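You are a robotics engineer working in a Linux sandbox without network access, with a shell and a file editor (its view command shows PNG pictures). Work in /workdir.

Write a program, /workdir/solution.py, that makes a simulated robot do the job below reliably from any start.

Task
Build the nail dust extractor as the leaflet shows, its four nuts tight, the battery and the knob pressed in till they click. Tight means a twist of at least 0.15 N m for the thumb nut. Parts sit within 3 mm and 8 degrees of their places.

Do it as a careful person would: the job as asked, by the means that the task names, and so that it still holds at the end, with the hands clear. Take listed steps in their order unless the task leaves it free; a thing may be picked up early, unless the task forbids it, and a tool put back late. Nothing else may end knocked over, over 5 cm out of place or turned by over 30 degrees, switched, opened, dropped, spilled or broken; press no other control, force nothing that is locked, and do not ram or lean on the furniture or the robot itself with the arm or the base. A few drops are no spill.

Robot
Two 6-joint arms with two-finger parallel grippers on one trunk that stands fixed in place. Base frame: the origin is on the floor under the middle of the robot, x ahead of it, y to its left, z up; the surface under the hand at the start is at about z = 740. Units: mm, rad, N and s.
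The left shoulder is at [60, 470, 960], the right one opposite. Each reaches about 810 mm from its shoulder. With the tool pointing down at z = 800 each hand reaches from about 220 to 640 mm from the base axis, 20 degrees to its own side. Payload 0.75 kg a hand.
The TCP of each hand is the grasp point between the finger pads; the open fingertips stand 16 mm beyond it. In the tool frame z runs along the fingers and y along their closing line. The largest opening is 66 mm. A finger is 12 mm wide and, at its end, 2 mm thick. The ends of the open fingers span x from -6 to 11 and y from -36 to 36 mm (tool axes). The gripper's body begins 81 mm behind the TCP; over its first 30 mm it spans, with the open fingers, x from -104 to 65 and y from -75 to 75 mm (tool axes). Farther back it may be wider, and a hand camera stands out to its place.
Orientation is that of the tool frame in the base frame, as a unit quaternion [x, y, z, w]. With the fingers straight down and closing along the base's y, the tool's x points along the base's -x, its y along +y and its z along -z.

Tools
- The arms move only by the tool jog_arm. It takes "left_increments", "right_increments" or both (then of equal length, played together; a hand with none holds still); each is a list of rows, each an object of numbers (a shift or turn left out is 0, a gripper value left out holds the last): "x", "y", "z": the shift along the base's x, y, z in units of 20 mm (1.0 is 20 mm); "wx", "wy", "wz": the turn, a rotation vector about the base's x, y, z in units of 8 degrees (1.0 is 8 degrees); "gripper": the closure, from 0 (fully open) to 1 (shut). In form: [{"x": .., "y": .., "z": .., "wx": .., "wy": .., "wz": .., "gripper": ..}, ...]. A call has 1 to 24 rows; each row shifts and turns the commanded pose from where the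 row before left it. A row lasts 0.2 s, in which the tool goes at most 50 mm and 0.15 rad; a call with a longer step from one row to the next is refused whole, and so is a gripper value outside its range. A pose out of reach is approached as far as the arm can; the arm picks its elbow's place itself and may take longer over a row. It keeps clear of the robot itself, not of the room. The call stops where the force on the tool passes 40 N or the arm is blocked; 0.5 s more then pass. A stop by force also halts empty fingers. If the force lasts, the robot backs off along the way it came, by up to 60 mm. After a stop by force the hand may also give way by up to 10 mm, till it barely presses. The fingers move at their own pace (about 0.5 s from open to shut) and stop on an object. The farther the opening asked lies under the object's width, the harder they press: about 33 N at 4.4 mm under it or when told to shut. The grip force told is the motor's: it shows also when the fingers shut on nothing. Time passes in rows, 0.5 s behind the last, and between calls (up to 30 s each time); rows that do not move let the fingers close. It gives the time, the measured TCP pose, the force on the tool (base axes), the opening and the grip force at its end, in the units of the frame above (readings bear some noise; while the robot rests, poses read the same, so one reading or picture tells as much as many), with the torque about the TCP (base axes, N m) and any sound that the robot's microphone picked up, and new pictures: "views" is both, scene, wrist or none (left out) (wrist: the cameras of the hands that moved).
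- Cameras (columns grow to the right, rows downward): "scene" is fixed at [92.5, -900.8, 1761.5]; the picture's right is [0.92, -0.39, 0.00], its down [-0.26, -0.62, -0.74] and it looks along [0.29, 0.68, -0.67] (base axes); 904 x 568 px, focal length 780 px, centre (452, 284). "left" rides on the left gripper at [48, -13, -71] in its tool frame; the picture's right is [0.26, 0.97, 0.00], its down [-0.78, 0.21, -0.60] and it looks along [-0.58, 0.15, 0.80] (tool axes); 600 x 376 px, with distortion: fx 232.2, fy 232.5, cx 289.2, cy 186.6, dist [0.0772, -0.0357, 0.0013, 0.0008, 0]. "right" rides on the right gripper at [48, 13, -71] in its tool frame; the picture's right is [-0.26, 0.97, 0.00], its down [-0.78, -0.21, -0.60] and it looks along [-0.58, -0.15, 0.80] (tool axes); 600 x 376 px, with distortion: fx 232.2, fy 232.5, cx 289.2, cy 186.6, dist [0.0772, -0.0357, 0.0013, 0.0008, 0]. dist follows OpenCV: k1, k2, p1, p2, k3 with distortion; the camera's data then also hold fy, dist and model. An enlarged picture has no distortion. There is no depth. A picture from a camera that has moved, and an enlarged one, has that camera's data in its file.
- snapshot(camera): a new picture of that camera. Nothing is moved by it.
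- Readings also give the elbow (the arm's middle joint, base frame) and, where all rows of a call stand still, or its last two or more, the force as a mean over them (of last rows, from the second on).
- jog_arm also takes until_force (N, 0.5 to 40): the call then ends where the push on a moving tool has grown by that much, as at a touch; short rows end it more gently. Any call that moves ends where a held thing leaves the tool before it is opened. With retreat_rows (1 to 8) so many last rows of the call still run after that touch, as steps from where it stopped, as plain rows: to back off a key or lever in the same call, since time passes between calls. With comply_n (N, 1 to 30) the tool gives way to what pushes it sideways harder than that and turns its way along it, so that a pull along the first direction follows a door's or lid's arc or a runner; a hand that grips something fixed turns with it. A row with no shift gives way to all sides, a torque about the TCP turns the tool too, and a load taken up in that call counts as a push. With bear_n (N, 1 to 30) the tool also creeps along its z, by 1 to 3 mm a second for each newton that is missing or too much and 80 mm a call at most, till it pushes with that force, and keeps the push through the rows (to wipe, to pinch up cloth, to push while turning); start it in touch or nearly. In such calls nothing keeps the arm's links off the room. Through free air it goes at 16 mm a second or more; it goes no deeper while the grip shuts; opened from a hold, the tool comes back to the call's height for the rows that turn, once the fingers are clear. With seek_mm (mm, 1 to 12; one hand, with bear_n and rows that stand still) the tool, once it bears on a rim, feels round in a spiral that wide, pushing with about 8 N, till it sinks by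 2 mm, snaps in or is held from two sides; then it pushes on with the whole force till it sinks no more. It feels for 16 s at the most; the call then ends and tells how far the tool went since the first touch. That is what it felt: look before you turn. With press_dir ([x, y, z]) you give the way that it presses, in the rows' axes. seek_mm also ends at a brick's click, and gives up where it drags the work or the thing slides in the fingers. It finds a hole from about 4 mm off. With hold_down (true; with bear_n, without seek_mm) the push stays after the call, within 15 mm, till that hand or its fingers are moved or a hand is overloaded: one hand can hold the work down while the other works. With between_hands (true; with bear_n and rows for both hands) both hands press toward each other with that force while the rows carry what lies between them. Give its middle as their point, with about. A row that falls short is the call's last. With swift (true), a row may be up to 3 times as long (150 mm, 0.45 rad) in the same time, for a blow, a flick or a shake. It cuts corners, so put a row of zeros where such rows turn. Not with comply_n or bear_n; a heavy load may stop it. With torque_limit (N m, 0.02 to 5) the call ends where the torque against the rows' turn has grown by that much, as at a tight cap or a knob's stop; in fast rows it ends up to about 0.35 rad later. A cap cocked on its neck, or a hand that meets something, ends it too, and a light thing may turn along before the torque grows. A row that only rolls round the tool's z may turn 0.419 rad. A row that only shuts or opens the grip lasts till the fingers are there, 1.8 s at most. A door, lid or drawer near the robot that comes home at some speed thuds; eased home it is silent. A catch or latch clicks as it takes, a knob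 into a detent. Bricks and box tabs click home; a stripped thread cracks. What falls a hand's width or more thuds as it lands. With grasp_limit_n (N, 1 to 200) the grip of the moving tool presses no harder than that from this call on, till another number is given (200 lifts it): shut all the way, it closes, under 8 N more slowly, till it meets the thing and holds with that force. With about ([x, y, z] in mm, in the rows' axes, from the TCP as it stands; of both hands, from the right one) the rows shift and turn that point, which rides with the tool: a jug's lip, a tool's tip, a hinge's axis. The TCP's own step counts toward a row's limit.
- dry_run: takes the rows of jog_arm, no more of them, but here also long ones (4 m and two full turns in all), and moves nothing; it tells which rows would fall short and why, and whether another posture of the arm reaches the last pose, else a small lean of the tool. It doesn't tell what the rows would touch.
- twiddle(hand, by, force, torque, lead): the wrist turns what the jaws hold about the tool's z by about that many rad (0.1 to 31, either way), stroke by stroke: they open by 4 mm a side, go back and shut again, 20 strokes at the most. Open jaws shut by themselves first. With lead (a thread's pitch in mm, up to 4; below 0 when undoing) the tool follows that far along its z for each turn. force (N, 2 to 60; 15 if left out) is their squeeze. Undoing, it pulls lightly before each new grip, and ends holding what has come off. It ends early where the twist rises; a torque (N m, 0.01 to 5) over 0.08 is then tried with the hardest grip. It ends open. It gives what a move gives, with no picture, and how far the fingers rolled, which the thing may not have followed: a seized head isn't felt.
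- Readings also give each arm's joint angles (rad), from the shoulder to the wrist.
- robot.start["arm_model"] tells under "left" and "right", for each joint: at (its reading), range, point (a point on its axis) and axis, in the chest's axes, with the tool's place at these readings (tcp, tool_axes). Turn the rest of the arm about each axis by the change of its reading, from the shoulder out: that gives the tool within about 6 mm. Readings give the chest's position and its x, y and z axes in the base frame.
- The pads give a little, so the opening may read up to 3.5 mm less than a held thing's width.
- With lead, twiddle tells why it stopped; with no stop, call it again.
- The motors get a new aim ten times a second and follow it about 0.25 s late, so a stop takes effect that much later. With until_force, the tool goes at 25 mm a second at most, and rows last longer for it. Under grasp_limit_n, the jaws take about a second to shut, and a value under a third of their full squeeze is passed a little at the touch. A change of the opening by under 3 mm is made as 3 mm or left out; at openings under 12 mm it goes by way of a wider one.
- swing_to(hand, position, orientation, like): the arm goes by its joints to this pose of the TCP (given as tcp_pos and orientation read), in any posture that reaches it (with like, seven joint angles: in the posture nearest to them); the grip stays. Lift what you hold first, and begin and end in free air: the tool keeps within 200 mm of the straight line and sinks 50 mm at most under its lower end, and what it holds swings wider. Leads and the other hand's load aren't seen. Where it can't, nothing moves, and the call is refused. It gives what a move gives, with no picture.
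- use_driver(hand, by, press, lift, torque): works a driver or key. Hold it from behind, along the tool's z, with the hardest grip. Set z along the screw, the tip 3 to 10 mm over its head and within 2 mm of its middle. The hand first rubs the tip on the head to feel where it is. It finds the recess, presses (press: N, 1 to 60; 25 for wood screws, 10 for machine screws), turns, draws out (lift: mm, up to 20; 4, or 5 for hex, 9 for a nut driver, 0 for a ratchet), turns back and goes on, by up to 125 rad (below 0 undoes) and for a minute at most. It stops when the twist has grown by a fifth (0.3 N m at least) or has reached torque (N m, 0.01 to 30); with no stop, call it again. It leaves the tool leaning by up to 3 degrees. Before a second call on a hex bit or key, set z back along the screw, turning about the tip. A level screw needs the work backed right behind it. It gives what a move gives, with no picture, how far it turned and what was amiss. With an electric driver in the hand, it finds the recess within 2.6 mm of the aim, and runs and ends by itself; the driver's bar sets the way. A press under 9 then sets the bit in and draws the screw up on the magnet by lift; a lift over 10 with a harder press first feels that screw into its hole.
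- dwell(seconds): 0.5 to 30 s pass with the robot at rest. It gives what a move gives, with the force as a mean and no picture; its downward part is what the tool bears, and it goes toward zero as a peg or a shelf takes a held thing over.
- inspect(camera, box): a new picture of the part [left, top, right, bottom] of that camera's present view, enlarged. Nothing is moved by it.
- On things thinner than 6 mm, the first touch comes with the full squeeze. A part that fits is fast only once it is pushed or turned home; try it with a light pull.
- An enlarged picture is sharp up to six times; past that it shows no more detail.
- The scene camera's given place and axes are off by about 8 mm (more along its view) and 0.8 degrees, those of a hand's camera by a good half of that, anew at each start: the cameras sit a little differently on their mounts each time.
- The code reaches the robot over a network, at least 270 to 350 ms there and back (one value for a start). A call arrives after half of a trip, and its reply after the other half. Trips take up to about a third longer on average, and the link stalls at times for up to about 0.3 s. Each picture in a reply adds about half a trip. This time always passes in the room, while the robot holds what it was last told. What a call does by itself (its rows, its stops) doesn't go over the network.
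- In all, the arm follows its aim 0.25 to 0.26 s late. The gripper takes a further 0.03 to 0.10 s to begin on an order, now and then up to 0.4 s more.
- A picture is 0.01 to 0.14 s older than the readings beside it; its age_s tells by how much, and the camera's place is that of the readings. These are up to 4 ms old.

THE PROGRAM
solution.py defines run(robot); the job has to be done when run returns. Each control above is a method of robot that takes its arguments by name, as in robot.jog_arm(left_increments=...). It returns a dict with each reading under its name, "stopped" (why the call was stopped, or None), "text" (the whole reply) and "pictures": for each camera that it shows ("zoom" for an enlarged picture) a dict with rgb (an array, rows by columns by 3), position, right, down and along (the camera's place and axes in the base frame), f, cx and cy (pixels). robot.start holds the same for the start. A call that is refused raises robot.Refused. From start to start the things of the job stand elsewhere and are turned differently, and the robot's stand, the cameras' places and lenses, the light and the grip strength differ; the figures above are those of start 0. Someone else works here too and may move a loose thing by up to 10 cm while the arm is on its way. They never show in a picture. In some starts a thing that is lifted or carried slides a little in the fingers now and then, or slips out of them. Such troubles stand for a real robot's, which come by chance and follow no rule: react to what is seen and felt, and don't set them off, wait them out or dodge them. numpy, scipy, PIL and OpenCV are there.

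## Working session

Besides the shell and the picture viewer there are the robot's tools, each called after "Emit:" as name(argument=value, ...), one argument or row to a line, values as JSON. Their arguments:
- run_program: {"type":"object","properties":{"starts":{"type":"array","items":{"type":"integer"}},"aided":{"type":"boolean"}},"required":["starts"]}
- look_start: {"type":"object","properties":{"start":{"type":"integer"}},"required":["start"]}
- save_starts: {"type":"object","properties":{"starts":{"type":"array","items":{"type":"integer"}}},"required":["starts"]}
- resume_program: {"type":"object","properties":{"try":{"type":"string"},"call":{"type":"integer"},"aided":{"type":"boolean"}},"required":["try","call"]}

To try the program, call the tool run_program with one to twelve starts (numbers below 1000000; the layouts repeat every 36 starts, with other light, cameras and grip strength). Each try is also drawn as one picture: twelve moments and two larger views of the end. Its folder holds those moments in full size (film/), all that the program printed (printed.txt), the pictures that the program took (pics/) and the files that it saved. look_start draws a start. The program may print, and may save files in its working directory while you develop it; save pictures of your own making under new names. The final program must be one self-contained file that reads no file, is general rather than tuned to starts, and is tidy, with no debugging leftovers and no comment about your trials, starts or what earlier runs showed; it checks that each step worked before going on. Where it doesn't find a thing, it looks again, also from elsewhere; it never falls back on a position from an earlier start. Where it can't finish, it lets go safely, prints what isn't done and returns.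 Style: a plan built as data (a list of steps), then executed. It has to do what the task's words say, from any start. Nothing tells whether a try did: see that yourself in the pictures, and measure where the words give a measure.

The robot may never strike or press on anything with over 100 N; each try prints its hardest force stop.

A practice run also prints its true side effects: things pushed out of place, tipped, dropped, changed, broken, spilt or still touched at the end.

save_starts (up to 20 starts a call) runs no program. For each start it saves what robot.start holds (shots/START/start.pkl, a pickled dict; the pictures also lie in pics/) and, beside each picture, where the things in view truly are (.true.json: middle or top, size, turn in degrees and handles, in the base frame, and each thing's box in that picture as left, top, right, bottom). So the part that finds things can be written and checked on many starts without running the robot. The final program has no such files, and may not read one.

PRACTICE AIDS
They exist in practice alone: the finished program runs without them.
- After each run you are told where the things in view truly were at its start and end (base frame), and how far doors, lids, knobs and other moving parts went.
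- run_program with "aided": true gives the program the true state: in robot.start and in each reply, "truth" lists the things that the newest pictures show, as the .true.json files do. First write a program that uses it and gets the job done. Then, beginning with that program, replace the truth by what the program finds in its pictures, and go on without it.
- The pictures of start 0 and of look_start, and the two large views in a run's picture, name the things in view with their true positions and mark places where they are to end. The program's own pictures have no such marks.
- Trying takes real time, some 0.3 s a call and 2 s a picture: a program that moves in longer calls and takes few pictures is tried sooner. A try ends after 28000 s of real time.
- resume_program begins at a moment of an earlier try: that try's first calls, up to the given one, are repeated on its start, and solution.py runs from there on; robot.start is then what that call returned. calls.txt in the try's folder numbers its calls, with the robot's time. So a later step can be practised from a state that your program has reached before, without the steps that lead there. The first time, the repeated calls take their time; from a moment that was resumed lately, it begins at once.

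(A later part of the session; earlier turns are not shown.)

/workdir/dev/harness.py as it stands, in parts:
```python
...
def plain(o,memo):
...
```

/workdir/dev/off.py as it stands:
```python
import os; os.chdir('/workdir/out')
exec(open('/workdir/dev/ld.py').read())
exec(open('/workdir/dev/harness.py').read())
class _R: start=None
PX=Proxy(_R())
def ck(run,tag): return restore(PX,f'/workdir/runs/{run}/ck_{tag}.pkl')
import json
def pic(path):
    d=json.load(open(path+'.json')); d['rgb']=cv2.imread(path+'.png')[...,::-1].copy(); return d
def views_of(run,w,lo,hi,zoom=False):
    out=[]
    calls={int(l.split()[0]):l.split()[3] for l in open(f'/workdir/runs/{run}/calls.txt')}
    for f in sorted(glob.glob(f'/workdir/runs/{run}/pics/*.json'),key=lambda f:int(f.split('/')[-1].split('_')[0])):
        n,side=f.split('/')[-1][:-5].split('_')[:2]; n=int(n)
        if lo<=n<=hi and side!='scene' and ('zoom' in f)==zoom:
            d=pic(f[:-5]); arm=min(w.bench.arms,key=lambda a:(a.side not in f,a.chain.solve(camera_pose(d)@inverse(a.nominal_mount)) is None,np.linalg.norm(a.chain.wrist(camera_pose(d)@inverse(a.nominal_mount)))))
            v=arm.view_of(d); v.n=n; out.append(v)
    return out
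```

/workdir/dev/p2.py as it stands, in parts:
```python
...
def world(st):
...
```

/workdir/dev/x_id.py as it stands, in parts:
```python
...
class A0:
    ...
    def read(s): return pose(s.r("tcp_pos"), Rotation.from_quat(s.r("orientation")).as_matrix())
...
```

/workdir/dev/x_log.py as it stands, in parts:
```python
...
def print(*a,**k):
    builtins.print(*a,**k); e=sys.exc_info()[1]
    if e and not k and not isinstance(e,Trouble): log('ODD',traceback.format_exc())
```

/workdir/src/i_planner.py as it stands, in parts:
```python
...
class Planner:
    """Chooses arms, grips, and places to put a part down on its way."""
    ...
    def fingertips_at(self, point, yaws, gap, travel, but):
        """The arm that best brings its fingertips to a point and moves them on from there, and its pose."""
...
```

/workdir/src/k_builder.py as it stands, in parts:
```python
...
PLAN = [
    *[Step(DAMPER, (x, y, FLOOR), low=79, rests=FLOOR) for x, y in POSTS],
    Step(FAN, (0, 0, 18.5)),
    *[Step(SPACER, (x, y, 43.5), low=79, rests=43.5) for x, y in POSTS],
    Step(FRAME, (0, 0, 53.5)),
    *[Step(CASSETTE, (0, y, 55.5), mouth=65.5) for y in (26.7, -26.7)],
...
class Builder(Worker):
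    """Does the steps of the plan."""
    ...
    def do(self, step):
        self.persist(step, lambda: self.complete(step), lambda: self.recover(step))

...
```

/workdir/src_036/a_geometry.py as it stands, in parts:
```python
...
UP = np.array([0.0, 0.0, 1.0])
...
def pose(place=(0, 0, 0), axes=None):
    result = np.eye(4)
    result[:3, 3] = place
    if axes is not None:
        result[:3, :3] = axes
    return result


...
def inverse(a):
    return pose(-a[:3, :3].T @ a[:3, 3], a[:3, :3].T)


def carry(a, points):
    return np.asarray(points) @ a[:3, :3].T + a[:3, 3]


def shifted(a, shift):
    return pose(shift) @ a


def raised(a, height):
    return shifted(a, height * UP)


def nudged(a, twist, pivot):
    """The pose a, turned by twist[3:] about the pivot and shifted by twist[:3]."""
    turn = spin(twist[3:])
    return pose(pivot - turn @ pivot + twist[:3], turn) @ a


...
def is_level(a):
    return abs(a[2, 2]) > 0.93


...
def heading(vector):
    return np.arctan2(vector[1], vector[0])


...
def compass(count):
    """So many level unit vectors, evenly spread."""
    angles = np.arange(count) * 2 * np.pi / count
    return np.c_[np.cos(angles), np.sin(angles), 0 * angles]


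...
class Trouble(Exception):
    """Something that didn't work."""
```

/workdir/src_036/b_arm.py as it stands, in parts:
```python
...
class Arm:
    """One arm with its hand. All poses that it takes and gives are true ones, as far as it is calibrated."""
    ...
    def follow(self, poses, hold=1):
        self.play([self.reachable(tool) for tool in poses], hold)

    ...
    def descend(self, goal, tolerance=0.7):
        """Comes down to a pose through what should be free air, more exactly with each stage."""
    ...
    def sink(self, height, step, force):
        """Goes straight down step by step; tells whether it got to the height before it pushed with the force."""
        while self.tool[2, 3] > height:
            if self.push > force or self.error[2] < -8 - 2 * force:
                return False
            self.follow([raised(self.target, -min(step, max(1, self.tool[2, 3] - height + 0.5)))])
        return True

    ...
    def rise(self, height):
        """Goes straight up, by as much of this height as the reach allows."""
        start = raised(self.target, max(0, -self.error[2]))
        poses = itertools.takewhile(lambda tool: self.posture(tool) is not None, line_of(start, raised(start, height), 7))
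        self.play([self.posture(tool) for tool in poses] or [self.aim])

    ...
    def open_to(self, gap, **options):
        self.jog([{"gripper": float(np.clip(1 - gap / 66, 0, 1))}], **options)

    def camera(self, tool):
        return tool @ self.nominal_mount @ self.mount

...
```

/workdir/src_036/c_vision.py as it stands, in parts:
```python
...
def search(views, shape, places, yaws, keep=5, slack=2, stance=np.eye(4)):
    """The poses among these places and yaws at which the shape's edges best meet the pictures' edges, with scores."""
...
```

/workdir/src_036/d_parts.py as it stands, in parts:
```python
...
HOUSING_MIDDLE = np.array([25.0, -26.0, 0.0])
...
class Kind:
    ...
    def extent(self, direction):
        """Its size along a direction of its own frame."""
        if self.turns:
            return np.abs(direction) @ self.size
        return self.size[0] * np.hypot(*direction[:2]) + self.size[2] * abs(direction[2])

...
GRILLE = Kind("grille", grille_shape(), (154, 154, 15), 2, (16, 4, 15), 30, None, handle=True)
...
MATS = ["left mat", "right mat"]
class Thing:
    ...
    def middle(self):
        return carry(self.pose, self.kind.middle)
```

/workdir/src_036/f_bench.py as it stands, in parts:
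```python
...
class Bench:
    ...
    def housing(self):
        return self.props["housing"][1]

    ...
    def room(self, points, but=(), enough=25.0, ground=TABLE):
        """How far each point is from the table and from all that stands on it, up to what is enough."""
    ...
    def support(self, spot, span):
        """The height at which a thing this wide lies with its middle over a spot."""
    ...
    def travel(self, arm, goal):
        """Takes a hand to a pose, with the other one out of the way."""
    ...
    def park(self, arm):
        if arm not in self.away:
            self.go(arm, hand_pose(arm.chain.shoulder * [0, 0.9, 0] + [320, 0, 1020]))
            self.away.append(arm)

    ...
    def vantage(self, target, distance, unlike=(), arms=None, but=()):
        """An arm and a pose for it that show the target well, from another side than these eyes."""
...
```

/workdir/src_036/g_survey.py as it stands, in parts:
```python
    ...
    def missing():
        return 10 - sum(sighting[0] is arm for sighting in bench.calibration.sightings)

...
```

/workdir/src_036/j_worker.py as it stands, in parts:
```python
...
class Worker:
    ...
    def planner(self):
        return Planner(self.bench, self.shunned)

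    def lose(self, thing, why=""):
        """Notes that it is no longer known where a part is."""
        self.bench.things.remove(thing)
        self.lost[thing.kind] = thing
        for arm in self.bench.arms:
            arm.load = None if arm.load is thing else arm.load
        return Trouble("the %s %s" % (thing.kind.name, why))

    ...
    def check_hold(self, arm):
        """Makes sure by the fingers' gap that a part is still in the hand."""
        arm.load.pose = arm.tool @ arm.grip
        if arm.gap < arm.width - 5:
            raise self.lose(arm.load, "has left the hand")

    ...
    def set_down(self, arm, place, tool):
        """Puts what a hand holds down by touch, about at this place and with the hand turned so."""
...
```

```bash
cd /workdir && cat > dev/dry.py <<'E'
# planning-only simulation of the whole job on recorded worlds, with perfect perception; usage: dry.py seed tag world...
exec(open('/workdir/dev/off.py').read())
import time,sys
Arm.play=_play
Arm.angles=property(lambda s:s.aim)
Arm.gap=property(lambda s:getattr(s,'_gap',66.))
Arm.push=property(lambda s:-3.5)
Arm.send=lambda s,c,**k:None
Arm.anchor=lambda s:setattr(s,'adrift',False)
Arm.reading=lambda s,n:0
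def _open(s,gap,**k): s._gap=getattr(s,'_width',0) if gap==0 else gap
Arm.open_to=_open
def lean_of(T): return np.degrees(np.arccos(-T[2,2].clip(-1,1)))
class Dry(Builder):
    TRIES=3
    def persist(s,name,action,recovery):
        for k in range(s.TRIES):
            try:
                if k: recovery()
                return action()
            except Exception as e:
                s.notes.append('!%s: %s'%(name,e if isinstance(e,Trouble) else traceback.format_exc()))
        raise Trouble('FAILED %s'%name)
    def check_place(s,arm,thing): pass
    def check_load(s,arm): s.check_hold(arm); return .8
    def housing_from(s,arm): return s.bench.housing
    def sighted(s,arm,thing,place): return place
    def locate_housing(s):
        b=s.bench; arm,tool=b.vantage(carry(b.housing,HOUSING_MIDDLE+95*UP),250,[]); b.travel(arm,tool)
    def find_again(s,kind):
        t=s.lost.pop(kind,None)
        if t and s.finder.missing(kind):
            b=s.bench; t.pose=s.truth.get(t,t.pose); spot=np.r_[t.middle[:2],t.middle[2]-t.kind.extent(t.pose[2,:3])/2+7]
            try:
                arm,tool=b.vantage(spot,165+1.9*kind.radius); b.travel(arm,tool); eye=arm.camera(tool)[:3,3]
                _,tool=b.vantage(t.middle,165+1.9*kind.radius,[eye],[arm]); b.travel(arm,tool)
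            except Trouble as e: s.notes.append('!find %s: %s'%(kind.name,e))
            b.things.append(t)
    def take(s,how):
        how.arm._width=how.width; s.truth[how.thing]=how.thing.pose
        s.worst.append((round(float(how.cost),1),how.thing.kind.name,how.arm.side[0],round(lean_of(how.goal@how.grip)),'' if how.stop is None else 'stop'))
        Builder.take(s,how)
    def relay(s,how):
        s.set_down(how.arm,how.goal,how.goal@how.grip); j=s.rng.normal(0,1.5,3)*[1,1,0]
        s.truth[how.thing]=nudged(how.stop,np.r_[j,0,0,s.rng.normal(0,.03)],how.stop[:3,3]); s.lose(how.thing); s.find_again(how.thing.kind)
    def insert(s,arm,place,depth,c):
        tool=place@inverse(arm.grip); arm.descend(raised(tool,depth+2.5),.6); arm.sink(tool[2,3]-2,4,6); return True
    def shift_housing(s,steps):
        h=s.bench.housing; wg=Planner.wall_grip
        def g(p,shift):
            r=wg(p,shift); r[0]._width=r[2]-.5; return r
        Planner.wall_grip=g
        try: Builder.shift_housing(s,steps)
        finally: Planner.wall_grip=wg
        if s.bench.housing is not h: s.notes.append('shift %s'%(s.bench.housing-h)[:2,3].round())
    def tighten(s,step,nut):
        arm,grips=s.planner.stroke(nut); arm.open_to(36); s.bench.travel(arm,raised(pose(nut.pose[:3,3])@grips[0],12))
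        for dz in (0,-5.5): arm.follow([raised(pose(nut.pose[:3,3])@g,dz) for g in grips])
        nut.pose=raised(nut.pose,-5); nut.fast=True; arm.rise(30)
    def press(s,step,thing):
        top,stroke=carry(thing.pose,2*thing.kind.middle),(s.bench.housing@step.seat)[2,3]-thing.pose[2,3]
        arm,tool=s.planner.fingertips_at(top,[heading(top-a.chain.shoulder) for a in s.bench.arms],0,stroke*UP,[thing])
        arm._width=0; arm.open_to(0); s.bench.travel(arm,raised(tool,30)); arm.descend(raised(tool,stroke)); thing.pose=raised(thing.pose,stroke); thing.fast=True; arm.rise(30)
def meddle(b,rng):
    loose=[t for t in b.things if not t.seated and t.kind is not GRILLE]; t=loose[rng.integers(len(loose))]
    for _ in range(60):
        p=nudged(t.pose,np.r_[rng.uniform(20,100)*compass(36)[rng.integers(36)][:2],0,0,0,rng.normal(0,.4)],t.middle)
        if not is_level(p): return
        m=carry(p,t.kind.middle); p=raised(p,b.support(m,0)-(m[2]-t.kind.extent(p[2,:3])/2))
        pts=carry(p,t.kind.skin)
        if b.room(pts+1.5*UP,[t],ground=0).min()>1 and b.room(pts,[t,*MATS],ground=0).min()>6 and pts[:,0].min()>b.middle[0]-200 and abs(m[1]-b.middle[1])<540 and min(np.linalg.norm((m-a.chain.shoulder)[:2]) for a in b.arms)<690:
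            t.pose=p; return '%s>%s'%(t.kind.name,m[:2].round())
def sim(run,seed):
    w=ck(run,'00'); w.__class__=Dry; b=w.bench; rng=w.rng=np.random.default_rng(seed); w.notes=[]; w.worst=[]; w.truth={}; t0=time.process_time()
    if seed:
        for a in b.arms: a.offsets=rng.uniform(-1,1,6)*[.02,.03,.04,.07,.07,.07]
        j=rng.normal(0,4,3)*[1,1,0]
        for t in b.things: t.pose=shifted(t.pose,j)
        b.props={k:(v[0],v[1] if k=='robot' else shifted(v[1],j)) for k,v in b.props.items()}; b.middle=b.middle+j
        w.notes+=[meddle(b,rng) for _ in range(2)]
    res='ok'
    try:
        for i,step in enumerate(PLAN):
            if seed and rng.random()<.1 and i<19: w.notes.append(meddle(b,rng))
            pickle.dump((0,plain({k:v for k,v in vars(w).items() if k not in('rng','truth')},{})),open('/tmp/dry_%s_%d.pkl'%(run,seed),'wb'))
            w.do(step)
        for a in b.arms: b.park(a)
        os.remove('/tmp/dry_%s_%d.pkl'%(run,seed))
    except Trouble as e: res=str(e)
    return '%s seed %d L%d %s %.0fs carries %d worst %s | %s'%(run,seed,int(run.split('start')[1])%36,res,time.process_time()-t0,len(w.worst),sorted(w.worst)[-2:],' ; '.join(filter(None,w.notes)))
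if __name__=='__main__':
    for run in sys.argv[3:]:
        try: line=sim(run,int(sys.argv[1]))
        except Exception: line=run+' CRASH '+traceback.format_exc()[-400:]
        print(line,file=open('/workdir/out/dry_%s.txt'%sys.argv[2],'a'),flush=True)
E
export OMP_NUM_THREADS=1; rm -f out/dry_a.txt; (python dev/dry.py 0 a 037_start129 & python dev/dry.py 1 a 037_start119 037_start110; wait); cat out/dry_a.txt
```

```text
037_start119 seed 1 L11 ok 42s carries 23 worst [(3.9, 'cassette', 'r', 35, ''), (4.9, 'wrist rest', 'r', 0, 'stop')] | cassette>[ 327. -342.] ; spacer>[562. 557.] ; spacer>[464. 527.] ; spacer>[453. 216.]
037_start129 seed 0 L21 ok 81s carries 28 worst [(6.6, 'grille', 'r', 45, ''), (9.1, 'grille', 'r', 25, 'stop')] | shift [-85.   0.]
037_start110 seed 1 L2 ok 50s carries 24 worst [(4.0, 'cassette', 'r', 30, 'stop'), (5.0, 'wrist rest', 'r', 0, 'stop')] | cassette>[ 482. -463.] ; spacer>[457. 303.] ; battery>[ 561. -338.] ; knob>[ 379. -432.]
```

```bash
cd /workdir && export OMP_NUM_THREADS=1; rm -f out/dry_b.txt; W=$(ls runs/03[457]*/ck_00.pkl runs/033*/ck_00.pkl | awk -F/ '{print $2}' | python -c "
import sys
d={}
for l in sys.stdin.read().split(): 
    k=int(l.split('start')[1])%36
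    if k not in d or l>d[k]: d[k]=l
print(' '.join(d[k] for k in sorted(d)))"); echo $W | tee out/worlds.txt; A=$(echo $W | tr ' ' '\n' | awk 'NR%2'); B=$(echo $W | tr ' ' '\n' | awk 'NR%2==0'); nohup python dev/dry.py 1 b $A >/dev/null 2>&1 &
cd /workdir; W=$(cat out/worlds.txt); B=$(echo $W | tr ' ' '\n' | awk 'NR%2==0'); OMP_NUM_THREADS=1 nohup python dev/dry.py 1 b $B > /dev/null 2>&1 &
cd /workdir; cat > dev/q3.py <<'E'
import sys,re,glob,collections
rows=[]
for run in sys.argv[1:]:
  for f in sorted(glob.glob(f'/workdir/runs/{run}_start*/log.txt')):
    L=[l for l in open(f) if '  fit' not in l and 'TEXT' not in l]
    for i,l in enumerate(L):
        m=re.match(r' TAKE (.*?) \[.*tilt (\S+) (left|right) lean (\d+)->(\d+) cost (\S+) (.*)',l)
        if m:
            tr=[];bad=0
            for l2 in L[i+1:]:
                if l2.startswith((' TAKE','CK','STEP',' RECOVER')): break
                if 'insert False' in l2: bad+=1
                if l2.startswith(' TROUBLE') and not re.search(r'the [\w ]+  call|left the tool|where it was|left the hand',l2): tr.append(l2[9:-10].strip())
            rows.append((m.group(1),int(m.group(4)),int(m.group(5)),float(m.group(6)),'True' in m.group(7),tr,bad,f.split('/')[-2]))
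print(len(rows))
for lo,hi in((0,1),(1,2),(2,3),(3,4),(4,6),(6,99)):
    r=[x for x in rows if lo<=x[3]<hi and x[4]]; print('direct cost',lo,hi,len(r),'trouble',sum(bool(x[5]) for x in r),'miss',sum(x[6]>0 for x in r))
r=[x for x in rows if not x[4]]; print('relays',len(r),sum(bool(x[5]) for x in r))
for x in rows:
    if x[5] or x[3]>5.5: print(x)
E
python dev/q3.py 034 035 037
```

```text
037_start108 035_start37 037_start110 037_start111 037_start112 035_start41 037_start114 037_start115 037_start116 037_start117 037_start118 037_start119 035_start48 035_start49 033_start14 035_start51 033_start16 035_start53 033_start18 035_start55 033_start20 037_start129 033_start22 035_start59 034_start24 035_start61 034_start27 037_start136 034_start29 034_start30 034_start31 035_start68 034_start33 035_start70 034_start35
874
direct cost 0 1 496 trouble 2 miss 30
direct cost 1 2 136 trouble 4 miss 12
direct cost 2 3 67 trouble 7 miss 8
direct cost 3 4 28 trouble 2 miss 2
direct cost 4 6 12 trouble 4 miss 5
direct cost 6 99 2 trouble 1 miss 0
relays 133 2
('battery', 25, 25, 2.8, True, ['there is no free way for the right hand'], 1, '034_start19')
('battery', 25, 25, 4.3, True, ['there is no free way for the right hand'], 2, '034_start19')
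('wrist rest', 6, 0, 5.6, False, [], 0, '034_start19')
('nut', 15, 15, 6.5, False, [], 0, '034_start24')
('cassette', 5, 5, 0.4, True, ["the cassette doesn't show in its seat"], 1, '034_start28')
('grille', 50, 50, 6.9, False, [], 0, '034_start28')
('cassette', 12, 12, 5.6, False, [], 0, '034_start30')
('battery', 30, 30, 2.9, True, ["the right hand doesn't get where it is sent"], 0, '034_start31')
('damper', 5, 1, 6.5, False, ["the frame can't be got out of the way"], 0, '034_start32')
('damper', 0, 0, 6.3, False, [], 0, '034_start35')
('damper', 15, 15, 7.4, False, [], 0, '034_start7')
('cassette', 19, 24, 5.8, False, [], 0, '035_start36')
('cassette', 19, 24, 5.9, False, [], 0, '035_start36')
('nut', 10, 10, 0.7, False, ["the grille can't be got to its place"], 0, '035_start36')
('grille', 45, 45, 7.4, True, ["the way is out of the right arm's reach"], 0, '035_start36')
('grille', 45, 45, 8.9, True, [], 0, '035_start36')
('spacer', 25, 25, 1.5, True, ['there is no free way for the left hand'], 1, '035_start41')
('cassette', 35, 35, 6.1, False, [], 0, '035_start41')
('wrist rest', 0, 0, 5.7, False, [], 0, '035_start41')
('nut', 45, 45, 5.1, True, ["it doesn't show on its post"], 0, '035_start48')
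('wrist rest', 0, 0, 6.7, False, [], 0, '035_start48')
('battery', 40, 50, 9.7, False, [], 0, '035_start49')
('spacer', 15, 15, 1.0, True, ["the spacer doesn't sit right in the hand"], 0, '035_start53')
('wrist rest', 6, 0, 5.9, False, [], 0, '035_start55')
('spacer', 25, 25, 1.6, True, ["the spacer isn't between the fingers"], 0, '035_start59')
('cassette', 25, 25, 2.6, True, ['there is no free way for the right hand'], 1, '035_start68')
('cassette', 19, 24, 5.9, False, [], 0, '037_start108')
('damper', 40, 40, 3.2, True, ["the left hand doesn't get where it is sent"], 0, '037_start111')
('cassette', 45, 45, 9.2, False, [], 0, '037_start116')
('spacer', 20, 20, 1.3, True, ["the spacer doesn't sit right in the hand"], 0, '037_start118')
('grille', 30, 30, 2.6, True, ["the right hand doesn't get where it is sent"], 1, '037_start119')
('battery', 25, 25, 2.6, True, ['there is no free way for the right hand'], 1, '037_start119')
('battery', 25, 25, 5.4, True, ['there is no free way for the right hand'], 1, '037_start119')
('battery', 25, 25, 2.4, True, ['there is no free way for the right hand'], 1, '037_start119')
('battery', 25, 25, 3.9, True, ["the right hand doesn't get where it is sent"], 0, '037_start119')
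('battery', 25, 25, 5.4, True, ["the right hand doesn't get where it is sent"], 1, '037_start119')
('battery', 0, 0, 6.3, False, [], 0, '037_start119')
('knob', 25, 25, 2.0, True, ["the knob doesn't sit right in the hand"], 0, '037_start129')
('grille', 50, 50, 6.9, False, [], 0, '037_start136')
('nut', 5, 5, 0.3, True, ["it isn't between the fingers"], 0, '037_start136')
```

```bash
cd /workdir && cat dev/x_log.py | head -50; cat > dev/q4.py <<'E'
import sys,re,glob
kind=sys.argv[1]
for run in sys.argv[2:]:
  for f in sorted(glob.glob(f'/workdir/runs/{run}_start*/log.txt')):
    L=[l.rstrip() for l in open(f) if '  fit' not in l and 'TEXT' not in l]; k=None; w=0
    for i,l in enumerate(L):
        m=re.match(r'STEP \d+ the (.*) at',l)
        if m: k=m.group(1)
        if k!=kind: continue
        m=re.match(r' TAKE (.*?) \[.*tilt (\S+) (left|right) lean (\d+)->(\d+) cost (\S+) (.*)',l)
        if m: take=m.group(3)[0]+m.group(5)+' c'+m.group(6)
        if l.startswith('   housing q'): h=l[11:].split('[')[1][:15]; w=0
        if l.startswith('   down'): d=l.split('[')[1][:15]
        if 'wiggle' in l: w+=1
        if l.startswith('   insert'): print(f.split('/')[-2],take,'H',h,'D',d,'W',w,l.split()[1],l.split()[3],L[i-1].split()[-1] if 'load' in L[i-1] else '-',L[i+1].split('[')[1][:15] if L[i+1].startswith('   sighted') else '')
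E
python dev/q4.py battery 034 035 037
```

```text
cv2.setNumThreads(1)
def wrap(cls,name,before=None,after=None):
    f=getattr(cls,name)
    def g(self,*a,**k):
        if before: before(self,*a,**k)
        r=f(self,*a,**k)
        if after: after(self,r,*a,**k)
        return r
    setattr(cls,name,g)
def lean_of(T): return np.degrees(np.arccos(-T[2,2].clip(-1,1)))
wrap(Worker,'take',lambda s,how: log(' TAKE',how.thing.kind.name,how.thing.pose[:3,3],'tilt %.0f'%np.degrees(tilt_of(how.thing.pose)),how.arm.side,'lean %.0f->%.0f'%(lean_of(how.thing.pose@how.grip),lean_of(how.goal@how.grip)),'cost %.1f'%how.cost,'skew' if how.span>how.width else '',how.stop is None or how.stop[:3,3],'call',PX.n),
     lambda s,r,how: log('   gap',how.arm.gap,how.arm.reading('grasp_force')))
_Fit=Fit.__init__; LASTFIT=[None]
def _fit(s,*a,**k):
    _Fit(s,*a,**k); LASTFIT[0]=s
Fit.__init__=_fit
wrap(Worker,'housing_from',None,lambda s,r,arm: log('   housing q%.2f'%LASTFIT[0].quality,LASTFIT[0].count,twist_between(s.bench.housing,r,(arm.tool)[:3,3])*DEG))
wrap(Bench,'move_housing',lambda s,p: s.things and s.__dict__.get('real') is s and log('   MOVE_HOUSING q%.2f'%LASTFIT[0].quality,twist_between(s.housing,p,s.housing[:3,3])*DEG))
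wrap(Worker,'check_load',None,lambda s,r,arm: log('   load q%.2f'%r,'tilt %.1f'%np.degrees(tilt_of(arm.load.pose))))
wrap(Builder,'insert',None,lambda s,r,arm,place,depth,c: log('   insert',r,'over %.1f'%((arm.tool@arm.grip)[2,3]-place[2,3]),'err',arm.error*DEG,'push %.1f'%arm.push,'call',PX.n))
wrap(Worker,'sighted',None,lambda s,r,arm,th,pl: log('   sighted' if r is not None else '   NOT SIGHTED','q%.2f'%LASTFIT[0].quality,LASTFIT[0].count,twist_between(pl,LASTFIT[0].pose,th.middle)*DEG,'call',PX.n))
wrap(Planner,'stroke',None,lambda s,r,nut: log(' STROKE',r[0].side,len(r[1]),'lean %.0f'%lean_of(r[1][0]),'D %.0f'%np.linalg.norm((nut.middle-r[0].chain.shoulder)[:2])))
wrap(Planner,'fingertips_at',None,lambda s,r,*a: log(' POKE',r[0].side,'lean %.0f'%lean_of(r[1])))
wrap(Arm,'drag',lambda s,sh: log(' PULL',sh,'gap',s.gap,'call',PX.n))
wrap(Builder,'recover',lambda s,st: log(' RECOVER call',PX.n))
wrap(Finder,'examine',None,lambda s,r,spot,kinds: log(' EX',PX.n,spot,[k.name for k in kinds],r and (r.kind.name,r.pose[:3,3],'tilt %.0f'%np.degrees(tilt_of(r.pose)))))
wrap(Finder,'search',lambda s,kinds,near,reach,h: any(s.missing(k) for k in kinds) and log(' SEARCH',PX.n,[k.name for k in kinds if s.missing(k)],reach))
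wrap(Arm,'bear',None,lambda s,r,f: log('   bear',f,'err',s.error*DEG,'z %.1f'%s.tool[2,3],'F',np.array(s.reading('ft_force'))))
_Tr=Trouble.__init__
def _trouble(s,*a):
    _Tr(s,*a); log(' TROUBLE',*a,'call',PX.n)
Trouble.__init__=_trouble
TW=[]
_tw=Arm.twist
def _twist(s):
    t=_tw.fget(s); TW.append((t,s.error)); return t
Arm.twist=property(_twist)
def _turned(s,r,arm,tools,lo,c):
    log('   turn',PX.n,r,'z%.1f'%(tools[0][2,3]-TABLE),'tw',[int(100*t) for t,_ in TW],'maxerr',np.abs([e[:3] for _,e in TW]).max(0),'end',TW[-1][1][:3]); TW.clear()
wrap(Builder,'turn',None,_turned)
def do_steps(P,w,steps):
    for i in steps:
        log('STEP',i,PLAN[i],'call',P.n,'real %.0f cpu %.0f'%(time.time()-T0,time.process_time())); w.bench.real=w.bench
        w.do(PLAN[i]); del w.bench.real; checkpoint(P,w,'%02d'%(i+1))
T0=time.time()
wrap(Arm,'wiggle',lambda s,r: log('   wiggle',r,'z %.1f'%s.tool[2,3],'err',s.error*DEG,'push %.1f'%s.push))
def _dipped(s,r,goal): log('   dip',PX.n,s.error[:3])
wrap(Arm,'dip',None,_dipped)
wrap(Arm,'descend',None,lambda s,r,g,t=0: log('   down',PX.n,s.error*DEG,'push %.1f'%s.push))
wrap(Worker,'review',lambda s,spot: log(' REVIEW',spot,'call',PX.n))
034_start19 r25 c2.8 H  0.9  0.1 -0.1  D -1.4  1.4  2.9  W 0 False 8.2 - 
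034_start19 r25 c4.3 H  0.7  0.1  0.1  D -1.8  1.9  4.8  W 0 False 6.3 - 
034_start19 r25 c4.3 H  0.8 -0.  -0.   D 0.1 0.2 2.1 0.  W 3 False 4.9 3.4 
034_start19 r30 c2.6 H  1.7  0.8  0.2  D  0.2  0.1  1.5  W 0 True -3.2 0.4 -0.1 -0.1 -1.5 
034_start24 l15 c1.4 H 0. 0. 0. 0. 0.  D -0.5 -0.7  6.6  W 0 True -4.1 0.3  0.1  0.1 -0.5 
034_start27 r0 c0.6 H  0.3  0.8  0.2  D -0.1 -0.2 -0.9  W 0 True -3.4 1.2 -0.5  0.  -0.5 
034_start28 l15 c1.3 H -0. -0.  0.  0. D  0.2  0.   1.   W 0 True -3.8 0.6  0.3  0.4 -0.7 
034_start29 r5 c0.8 H -0.  0.  0.  0. D 0.3 0.4 1.6 0.4 W 0 True -3.2 1.4  0.1  1.7  0.4 
034_start30 r30 c2.9 H  0.6  0.2 -0.2  D -1.1  0.9  2.9  W 0 False 8.2 - 
034_start30 r30 c2.9 H  0.2  0.4 -0.3  D  0.3 -0.  -0.2  W 3 False 9.0 - 
034_start30 r30 c2.9 H  0.3  0.4 -0.3  D 0.6 1.9 3.8 0.2 W 0 False 7.3 - 
034_start30 r30 c2.9 H  0.5  0.4 -0.2  D  0.  -0.1  0.7  W 3 False 8.6 - 
034_start30 r30 c2.9 H  0.4  0.3 -0.3  D -0.3  0.1  0.7  W 0 True -0.4 1.1  0.7  0.2 -1.2 
034_start31 l20 c1.7 H -0.  0.  0.  0. D  0.2  0.5  2.5  W 0 True -3.4 0.3  1.   0.6 -0.7 
034_start32 r15 c1.5 H  0.4  0.6  0.4  D -0.2  0.5  4.3  W 0 True -2.6 0.9  1.   0.5 -1.8 
034_start33 r10 c0.9 H -0.  0.  0.  0. D  0.6 -0.1  1.8  W 0 True -2.5 1.4  0.2 -0.  -1.1 
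034_start34 r0 c0.5 H -1.7  1.6 -0.   D  0.  -0.4  0.1  W 0 True -2.8 0.7 -0.  -0.2  0.5 
034_start35 r0 c0.6 H 0. 0. 0. 0. 0.  D  0.3  0.1  1.1  W 0 True -2.5 0.3  0.3  0.5 -1.  
034_start7 r0 c0.5 H 0. 0. 0. 0. 0.  D  0.1 -0.1  3.6  W 0 True -2.1 0.1  0.5  0.5 -2.3 
035_start36 l10 c1.1 H 0. 0. 0. 0. 0.  D -0.  -0.1  2.9  W 0 True -2.9 0.8 -0.5 -0.4  0.1 
035_start37 r0 c0.5 H  0.9  0.   0.2  D  0.2  0.6 -0.3  W 0 True -3.1 0.3 -0.2 -0.  -1.4 
035_start41 r25 c2.4 H  0.1  1.  -0.2  D  0.3 -0.   0.8  W 0 True -2.5 0.6  0.5 -0.5 -1.4 
035_start48 r20 c2.2 H -1.   0.6 -0.1  D  0.2  0.2  0.6  W 0 True -3.6 1.0  1.1 -0.7 -0.2 
035_start49 l0 c0.5 H  1.   0.   0.2  D  0.6  0.4  4.7  W 0 True -2.4 1.4 -0.  -1.   0.3 
035_start51 l0 c0.5 H  1.1  0.4  0.2  D -0.7 -0.7  3.7  W 0 True -2.5 1.5  1.1  0.5 -2.8 
035_start53 r0 c0.5 H  0.   0.6 -0.1  D  0.3  0.4  0.6  W 0 True -3.1 0.6  0.3 -0.4 -1.8 
035_start55 r25 c2.4 H  0.3  0.7 -0.   D 0.6 0.  1.6 0.1 W 1 False 4.0 7.9 
035_start55 r25 c2.4 H  0.7  0.6  0.   D -0.4  0.1  1.7  W 0 True -1.4 0.6  0.3 -0.1 -0.2 
035_start59 r20 c1.9 H  0.3  0.5 -0.1  D  0.8  0.2  2.2  W 0 True -2.1 0.4  0.  -0.6 -0.3 
035_start61 r0 c0.5 H 0. 0. 0. 0. 0.  D  0.3 -0.1  1.5  W 0 True -3.1 0.8 -0.1 -0.3 -1.2 
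035_start68 r15 c1.7 H -0.1  1.1 -0.3  D 0.2 1.4 4.1 0.5 W 0 False 7.0 - 
035_start68 r15 c1.7 H -0.   1.1 -0.2  D  0.6 -0.   0.7  W 3 False 9.1 - 
035_start68 r15 c1.7 H -0.1  1.  -0.3  D  0.1  0.1  1.3  W 3 True -4.7 0.8  2.   1.1 -1.2 
035_start70 r0 c0.5 H 0. 0. 0. 0. 0.  D  0.7 -0.9  0.7  W 0 True -3.0 0.5 -0.3 -0.1 -0.3 
037_start108 l15 c1.5 H 0. 0. 0. 0. 0.  D -0.4 -0.4  4.   W 0 True -3.5 0.4  1.   0.4 -2.  
037_start110 r30 c3.5 H 0. 0. 0. 0. 0.  D -0.3 -0.2  3.   W 0 True -3.0 0.8  0.6  0.1 -1.  
037_start111 r15 c1.5 H 0. 0. 0. 0. 0.  D  0.2 -0.1  0.8  W 0 True -2.7 0.5  0.6 -0.3 -2.2 
037_start112 r10 c1.1 H  0. -0.  0.  0. D -0.8  0.7 -2.1  W 0 True -4.5 0.5  1.   0.  -0.4 
037_start114 r5 c0.7 H -0.  0.  0.  0. D -0.1 -0.3  0.1  W 0 True -3.3 0.6 -0.2  0.2 -1.  
037_start115 r0 c0.5 H -0.  0.  0.  0. D  0.3 -0.4  0.2  W 0 True -3.5 1.1  0.9  0.1 -2.3 
037_start116 r30 c4.0 H  0.7  0.4 -0.   D -0.4  0.4  1.4  W 0 True -2.0 2.8  1.  -0.5 -0.9 
037_start117 r30 c2.9 H  0.4 -0.6 -0.1  D -0.2 -0.3 -0.3  W 0 True -1.9 0.1  0.4  0.5 -0.9 
037_start118 l35 c3.6 H 0. 0. 0. 0. 0.  D -0.1  0.6  1.6  W 0 True -1.4 0.9  0.5 -0.3 -1.4 
037_start119 r25 c2.6 H -0.8  0.  -0.1  D 0.1 0.4 2.8 0.3 W 3 False 4.0 10.5 
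037_start119 r25 c5.4 H  1.2  0.9 -0.4  D  0.4 -0.4  2.2  W 2 False 4.9 6.7 
037_start119 r25 c2.4 H  1.4  1.  -0.2  D  0.1 -0.3 -0.   W 3 False 3.8 10.8 
037_start119 r25 c5.4 H  1.5  0.9 -0.3  D  0.3  0.4  0.5  W 3 False 6.6 - 
037_start119 r25 c2.4 H  1.5  0.6 -0.4  D -0.   0.5  0.5  W 2 True -1.8 1.3  1.   1.  -1.  
037_start129 l20 c1.7 H  0.  -0.4  0.2  D -0.3 -0.2 -0.8  W 0 True -3.3 0.5  0.5  0.3 -1.4 
037_start136 l15 c1.6 H  0.1  0.2  0.1  D -0.4 -0.2 -0.9  W 0 True -2.7 0.5  1.2  0.7 -1.3 
```

```bash
cd /workdir && for k in cassette grille frame fan knob "wrist rest" nut spacer damper; do echo "== $k $(python dev/q4.py "$k" 034 035 037 | wc -l)"; python dev/q4.py "$k" 034 035 037 | grep False | awk '{print $1}' | uniq -c | awk '{printf "%s:%s ",$2,$1}'; echo; done; python dev/q4.py cassette 034 035 037 | grep -A1 False | grep -v '^--'; cat out/dry_b.txt | cut -c1-330
```

```text
== cassette 78
034_start19:1 034_start28:1 034_start29:1 034_start30:1 034_start35:1 035_start36:1 035_start68:1 037_start136:1 
== grille 46
034_start31:4 035_start53:1 035_start68:1 037_start117:4 037_start119:2 
== frame 36
035_start59:1 
== fan 36
034_start35:1 
== knob 43
034_start19:1 034_start27:1 034_start30:1 037_start110:1 037_start118:1 037_start129:1 037_start136:1 
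== wrist rest 37
035_start70:1 
== nut 140
034_start29:1 035_start68:1 037_start136:1 
== spacer 157
034_start27:2 034_start28:1 034_start35:1 034_start7:1 035_start36:1 035_start41:2 035_start55:1 035_start61:1 035_start70:2 037_start108:1 037_start115:1 037_start118:1 037_start129:1 037_start136:1 
== damper 148
034_start30:1 034_start31:1 034_start35:1 035_start55:1 035_start70:1 
034_start19 l20 c1.9 H  0.3 -0.2  0.2  D -0.5 -0.1 -0.4  W 0 False 4.2 5.9 
034_start19 l20 c1.9 H  0.2 -0.1 -0.1  D  0.1 -0.5  5.   W 0 True 2.2 1.9 0.1 0.7 0.9 0.1
034_start28 l5 c0.4 H -0.6  0.1  0.   D  0.5  0.3  0.2  W 3 False 4.6 - 
034_start28 l5 c0.4 H -0.3 -0.  -0.2  D -0.4 -0.   0.7  W 2 True 4.5 0.4 
034_start29 r15 c1.8 H  0.5 -0.5 -0.3  D -1.3  0.2 -0.6  W 0 False 13.1 - 
034_start29 r15 c1.8 H  0.4 -0.6 -0.3  D -0.9 -0.3  0.9  W 1 True 3.6 0.6 -0.4 -1.   2.8 
034_start30 r35 c4.1 H -0.3 -0.1  0.3  D  0.2  0.3  5.1  W 1 False 3.0 4.1 
034_start30 r35 c4.1 H -0.  -0.   0.1  D  0.2  0.1  2.3  W 0 True 1.9 1.4  0.5 -0.4  0.5 
034_start35 r10 c0.6 H -0.7 -1.3 -0.1  D  0.   0.1  2.4  W 1 False 5.0 6.6 
034_start35 r10 c0.6 H -0.8 -1.  -0.   D  0.1  0.3  3.5  W 0 True 0.6 0.6 -0.2 -0.5  1.1 
035_start36 l25 c1.7 H -0.1  0.6  0.   D -0.1 -0.3  0.4  W 0 False 5.2 6.0 
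035_start36 l25 c1.7 H  0.1  0.7 -0.1  D -0.4  0.1 -0.3  W 0 True 0.6 0.6 -0.5 -0.5  1.  
035_start68 r25 c2.6 H -0.2 -0.1 -0.3  D  0.3  1.   3.3  W 0 False 6.2 8.1 
035_start68 l20 c1.3 H  0.1  0.1  0.3  D  0.4  0.3  1.   W 0 True 1.3 0.4 -0.2  0.3  1.1 
037_start136 l5 c0.4 H  0.1 -0.3  0.1  D -0.4 -0.   2.3  W 0 False 4.7 5.0 
037_start136 l5 c0.4 H  0.2 -0.1 -0.1  D  0.  -0.4  1.   W 0 True 2.8 0.3 -0.4 -0.   1.3 
035_start37 seed 1 L1 ok 21s carries 22 worst [(2.0, 'damper', 'l', 30, ''), (2.9, 'wrist rest', 'r', 25, '')] | cassette>[ 489. -512.] ; spacer>[297. 357.] ; shift [-24.  -5.] ; spacer>[297. 286.]
037_start108 seed 1 L0 ok 24s carries 24 worst [(4.6, 'grille', 'l', 45, 'stop'), (5.7, 'cassette', 'r', 24, 'stop')] | cassette>[ 462. -243.] ; battery>[ 419. -162.] ; nut>[350.  27.]
037_start111 seed 1 L3 ok 29s carries 22 worst [(3.2, 'damper', 'l', 40, ''), (3.9, 'cassette', 'r', 20, 'stop')] | cassette>[ 532. -429.] ; spacer>[285. 169.] ; spacer>[531. 383.] ; wrist rest>[ 360. -181.]
```

```bash
cd /workdir && sleep 570; cut -c1-300 out/dry_b.txt | tail -n +4
```

```text
037_start110 seed 1 L2 ok 51s carries 24 worst [(4.0, 'cassette', 'r', 30, 'stop'), (5.0, 'wrist rest', 'r', 0, 'stop')] | cassette>[ 482. -463.] ; spacer>[457. 303.] ; battery>[ 561. -338.] ; knob>[ 379. -432.]
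037_start112 seed 1 L4 ok 25s carries 23 worst [(3.7, 'wrist rest', 'r', 0, 'stop'), (3.8, 'nut', 'r', 40, '')] | cassette>[ 530. -383.] ; spacer>[296.  85.] ; shift [-24.   5.]
035_start41 seed 1 L5 ok 62s carries 22 worst [(5.1, 'wrist rest', 'r', 0, 'stop'), (5.5, 'cassette', 'r', 30, 'stop')] | cassette>[ 493. -353.] ; spacer>[405. 471.] ; nut>[ 331. -113.]
037_start114 seed 1 L6 ok 23s carries 20 worst [(2.7, 'cassette', 'r', 25, ''), (3.5, 'wrist rest', 'r', 30, '')] | cassette>[ 547. -368.] ; spacer>[304. 362.] ; knob>[ 581. -498.]
037_start115 seed 1 L7 ok 22s carries 22 worst [(2.9, 'wrist rest', 'r', 25, ''), (4.1, 'damper', 'l', 44, 'stop')] | cassette>[ 448. -479.] ; spacer>[276. 456.] ; shift [-24.   5.] ; spacer>[320. 489.]
037_start116 seed 1 L8 ok 31s carries 24 worst [(3.0, 'grille', 'r', 35, ''), (4.9, 'damper', 'l', 45, 'stop')] | cassette>[ 413. -340.] ; spacer>[384. 269.]
037_start117 seed 1 L9 ok 42s carries 24 worst [(2.6, 'cassette', 'r', 15, 'stop'), (2.8, 'grille', 'r', 35, '')] | cassette>[ 545. -236.] ; cassette>[ 537. -257.] ; nut>[ 269. -353.]
037_start118 seed 1 L10 FAILED the nut at -52, -52 26s carries 19 worst [(3.3, 'nut', 'r', 40, ''), (4.3, 'frame', 'l', 40, '')] | cassette>[ 615. -346.] ; cassette>[ 711. -363.] ; spacer>[361. 377.] ; nut>[ 348. -461.] ; !the nut at -52, -52: no hand can turn the nut ; !the nut at -52, -52: no hand
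037_start119 seed 1 L11 ok 38s carries 23 worst [(3.9, 'cassette', 'r', 35, ''), (4.9, 'wrist rest', 'r', 0, 'stop')] | cassette>[ 327. -342.] ; spacer>[562. 557.] ; spacer>[464. 527.] ; spacer>[453. 216.]
035_start48 seed 1 L12 ok 40s carries 23 worst [(4.1, 'wrist rest', 'l', 35, ''), (5.6, 'wrist rest', 'r', 0, 'stop')] | cassette>[ 557. -477.] ; spacer>[379.  86.] ; battery>[ 417. -271.]
033_start14 seed 1 L14 ok 17s carries 20 worst [(2.9, 'cassette', 'r', 25, ''), (3.8, 'wrist rest', 'r', 35, '')] | cassette>[ 354. -243.] ; nut>[305. -89.] ; damper>[348. 450.] ; cassette>[ 636. -455.] ; nut>[ 328. -311.]
035_start49 seed 1 L13 ok 33s carries 25 worst [(4.8, 'battery', 'l', 45, 'stop'), (9.7, 'battery', 'r', 50, 'stop')] | cassette>[ 617. -182.] ; cassette>[ 672. -214.] ; knob>[ 617. -337.]
035_start51 seed 1 L15 ok 19s carries 23 worst [(2.1, 'battery', 'r', 0, 'stop'), (2.2, 'wrist rest', 'l', 25, '')] | cassette>[ 509. -295.] ; spacer>[293. 229.] ; spacer>[292. 464.] ; battery>[ 408. -170.]
033_start16 seed 1 L16 ok 29s carries 24 worst [(4.0, 'cassette', 'r', 35, ''), (4.7, 'wrist rest', 'r', 0, 'stop')] | cassette>[ 614. -439.] ; spacer>[324. 257.] ; shift [-55.   0.] ; nut>[ 427. -247.] ; nut>[ 390. -447.] ; battery>[ 471. -335.]
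035_start53 seed 1 L17 ok 14s carries 21 worst [(2.9, 'damper', 'l', 29, 'stop'), (3.0, 'wrist rest', 'r', 25, '')] | cassette>[ 589. -520.] ; spacer>[338. 411.] ; battery>[ 469. -373.] ; wrist rest>[ 349. -504.]
033_start18 seed 1 L18 FAILED the damper at -52, -52 54s carries 7 worst [(0.6, 'nut', 'l', 5, 'stop'), (0.7, 'damper', 'l', 10, '')] | cassette>[ 571. -402.] ; spacer>[392. 346.] ; shift [-70.   0.] ; damper>[592.  65.] ; !the damper at -52, -52: the damper can't be got to its place ; !the damper a
035_start55 seed 1 L19 ok 44s carries 23 worst [(4.0, 'wrist rest', 'l', 35, ''), (5.7, 'wrist rest', 'r', 0, 'stop')] | cassette>[ 551. -485.] ; spacer>[358. 249.] ; nut>[ 320. -106.] ; knob>[ 322. -234.]
033_start20 seed 1 L20 ok 14s carries 20 worst [(3.1, 'damper', 'l', 30, ''), (3.5, 'wrist rest', 'r', 30, '')] | cassette>[ 549. -440.] ; spacer>[319. 524.] ; nut>[ 348. -283.]
037_start129 seed 1 L21 ok 29s carries 26 worst [(7.5, 'grille', 'l', 50, 'stop'), (12.4, 'grille', 'r', 25, 'stop')] | cassette>[ 448. -355.] ; spacer>[383. 198.] ; nut>[357. -87.] ; battery>[ 474. -226.]
033_start22 seed 1 L22 ok 53s carries 23 worst [(4.6, 'cassette', 'r', 0, 'stop'), (8.0, 'cassette', 'r', 33, 'stop')] | cassette>[ 446. -304.] ; spacer>[297. 412.]
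035_start59 seed 1 L23 ok 41s carries 23 worst [(3.6, 'wrist rest', 'l', 25, ''), (5.1, 'wrist rest', 'r', 0, 'stop')] | cassette>[ 591. -376.] ; spacer>[326. 398.]
035_start61 seed 1 L25 ok 21s carries 23 worst [(3.6, 'damper', 'l', 40, ''), (3.7, 'cassette', 'r', 14, 'stop')] | cassette>[ 398. -311.] ; cassette>[ 390. -333.] ; nut>[ 300. -302.] ; shift [-70.   0.] ; knob>[ 436. -202.] ; nut>[ 668. -397.] ; knob>[ 436. -272.]
034_start24 seed 1 L24 ok 43s carries 26 worst [(3.2, 'nut', 'r', 35, 'stop'), (6.8, 'nut', 'r', 15, 'stop')] | cassette>[ 640. -388.] ; spacer>[418. 498.] ; nut>[ 265. -128.]
037_start136 seed 1 L28 ok 25s carries 25 worst [(3.3, 'battery', 'r', 5, 'stop'), (4.4, 'grille', 'l', 45, 'stop')] | cassette>[ 638. -350.] ; spacer>[323. 192.] ; nut>[376. 106.] ; battery>[ 575. -203.]
034_start27 seed 1 L27 ok 26s carries 22 worst [(2.5, 'wrist rest', 'r', 20, ''), (3.2, 'spacer', 'l', 30, '')] | cassette>[ 399. -499.] ; spacer>[399. 257.] ; shift [-25.   0.] ; spacer>[578.  77.] ; shift [-25.   0.]
034_start29 seed 1 L29 ok 28s carries 22 worst [(2.4, 'cassette', 'r', 0, 'stop'), (2.7, 'wrist rest', 'r', 5, 'stop')] | cassette>[ 497. -488.] ; spacer>[248. 265.] ; nut>[ 478. -435.] ; wrist rest>[ 383. -483.]
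034_start30 seed 1 L30 ok 57s carries 23 worst [(5.4, 'wrist rest', 'r', 0, 'stop'), (5.6, 'cassette', 'r', 12, 'stop')] | cassette>[ 356. -467.] ; spacer>[395.   8.] ; battery>[ 508. -353.] ; battery>[ 464. -429.]
035_start68 seed 1 L32 ok 25s carries 24 worst [(3.4, 'damper', 'l', 41, 'stop'), (3.8, 'spacer', 'l', 33, 'stop')] | cassette>[ 407. -484.] ; spacer>[290. 410.] ; knob>[ 276. -260.]
034_start31 seed 1 L31 ok 40s carries 24 worst [(3.3, 'cassette', 'l', 10, ''), (3.9, 'cassette', 'r', 0, 'stop')] | cassette>[367. -93.] ; nut>[ 521. -281.] ; nut>[317. -10.]
035_start70 seed 1 L34 ok 13s carries 21 worst [(3.1, 'wrist rest', 'r', 25, ''), (3.3, 'damper', 'l', 39, 'stop')] | cassette>[ 485. -464.] ; spacer>[271. 352.] ; nut>[ 331. -277.] ; wrist rest>[ 342. -393.]
034_start33 seed 1 L33 ok 22s carries 21 worst [(4.0, 'wrist rest', 'r', 35, ''), (4.1, 'cassette', 'r', 10, 'stop')] | cassette>[ 438. -511.] ; spacer>[293. 331.] ; nut>[ 339. -536.]
034_start35 seed 1 L35 ok 15s carries 21 worst [(3.7, 'damper', 'l', 39, 'stop'), (3.9, 'wrist rest', 'r', 35, '')] | cassette>[ 450. -526.] ; spacer>[265.  98.] ; nut>[ 353. -367.]
```

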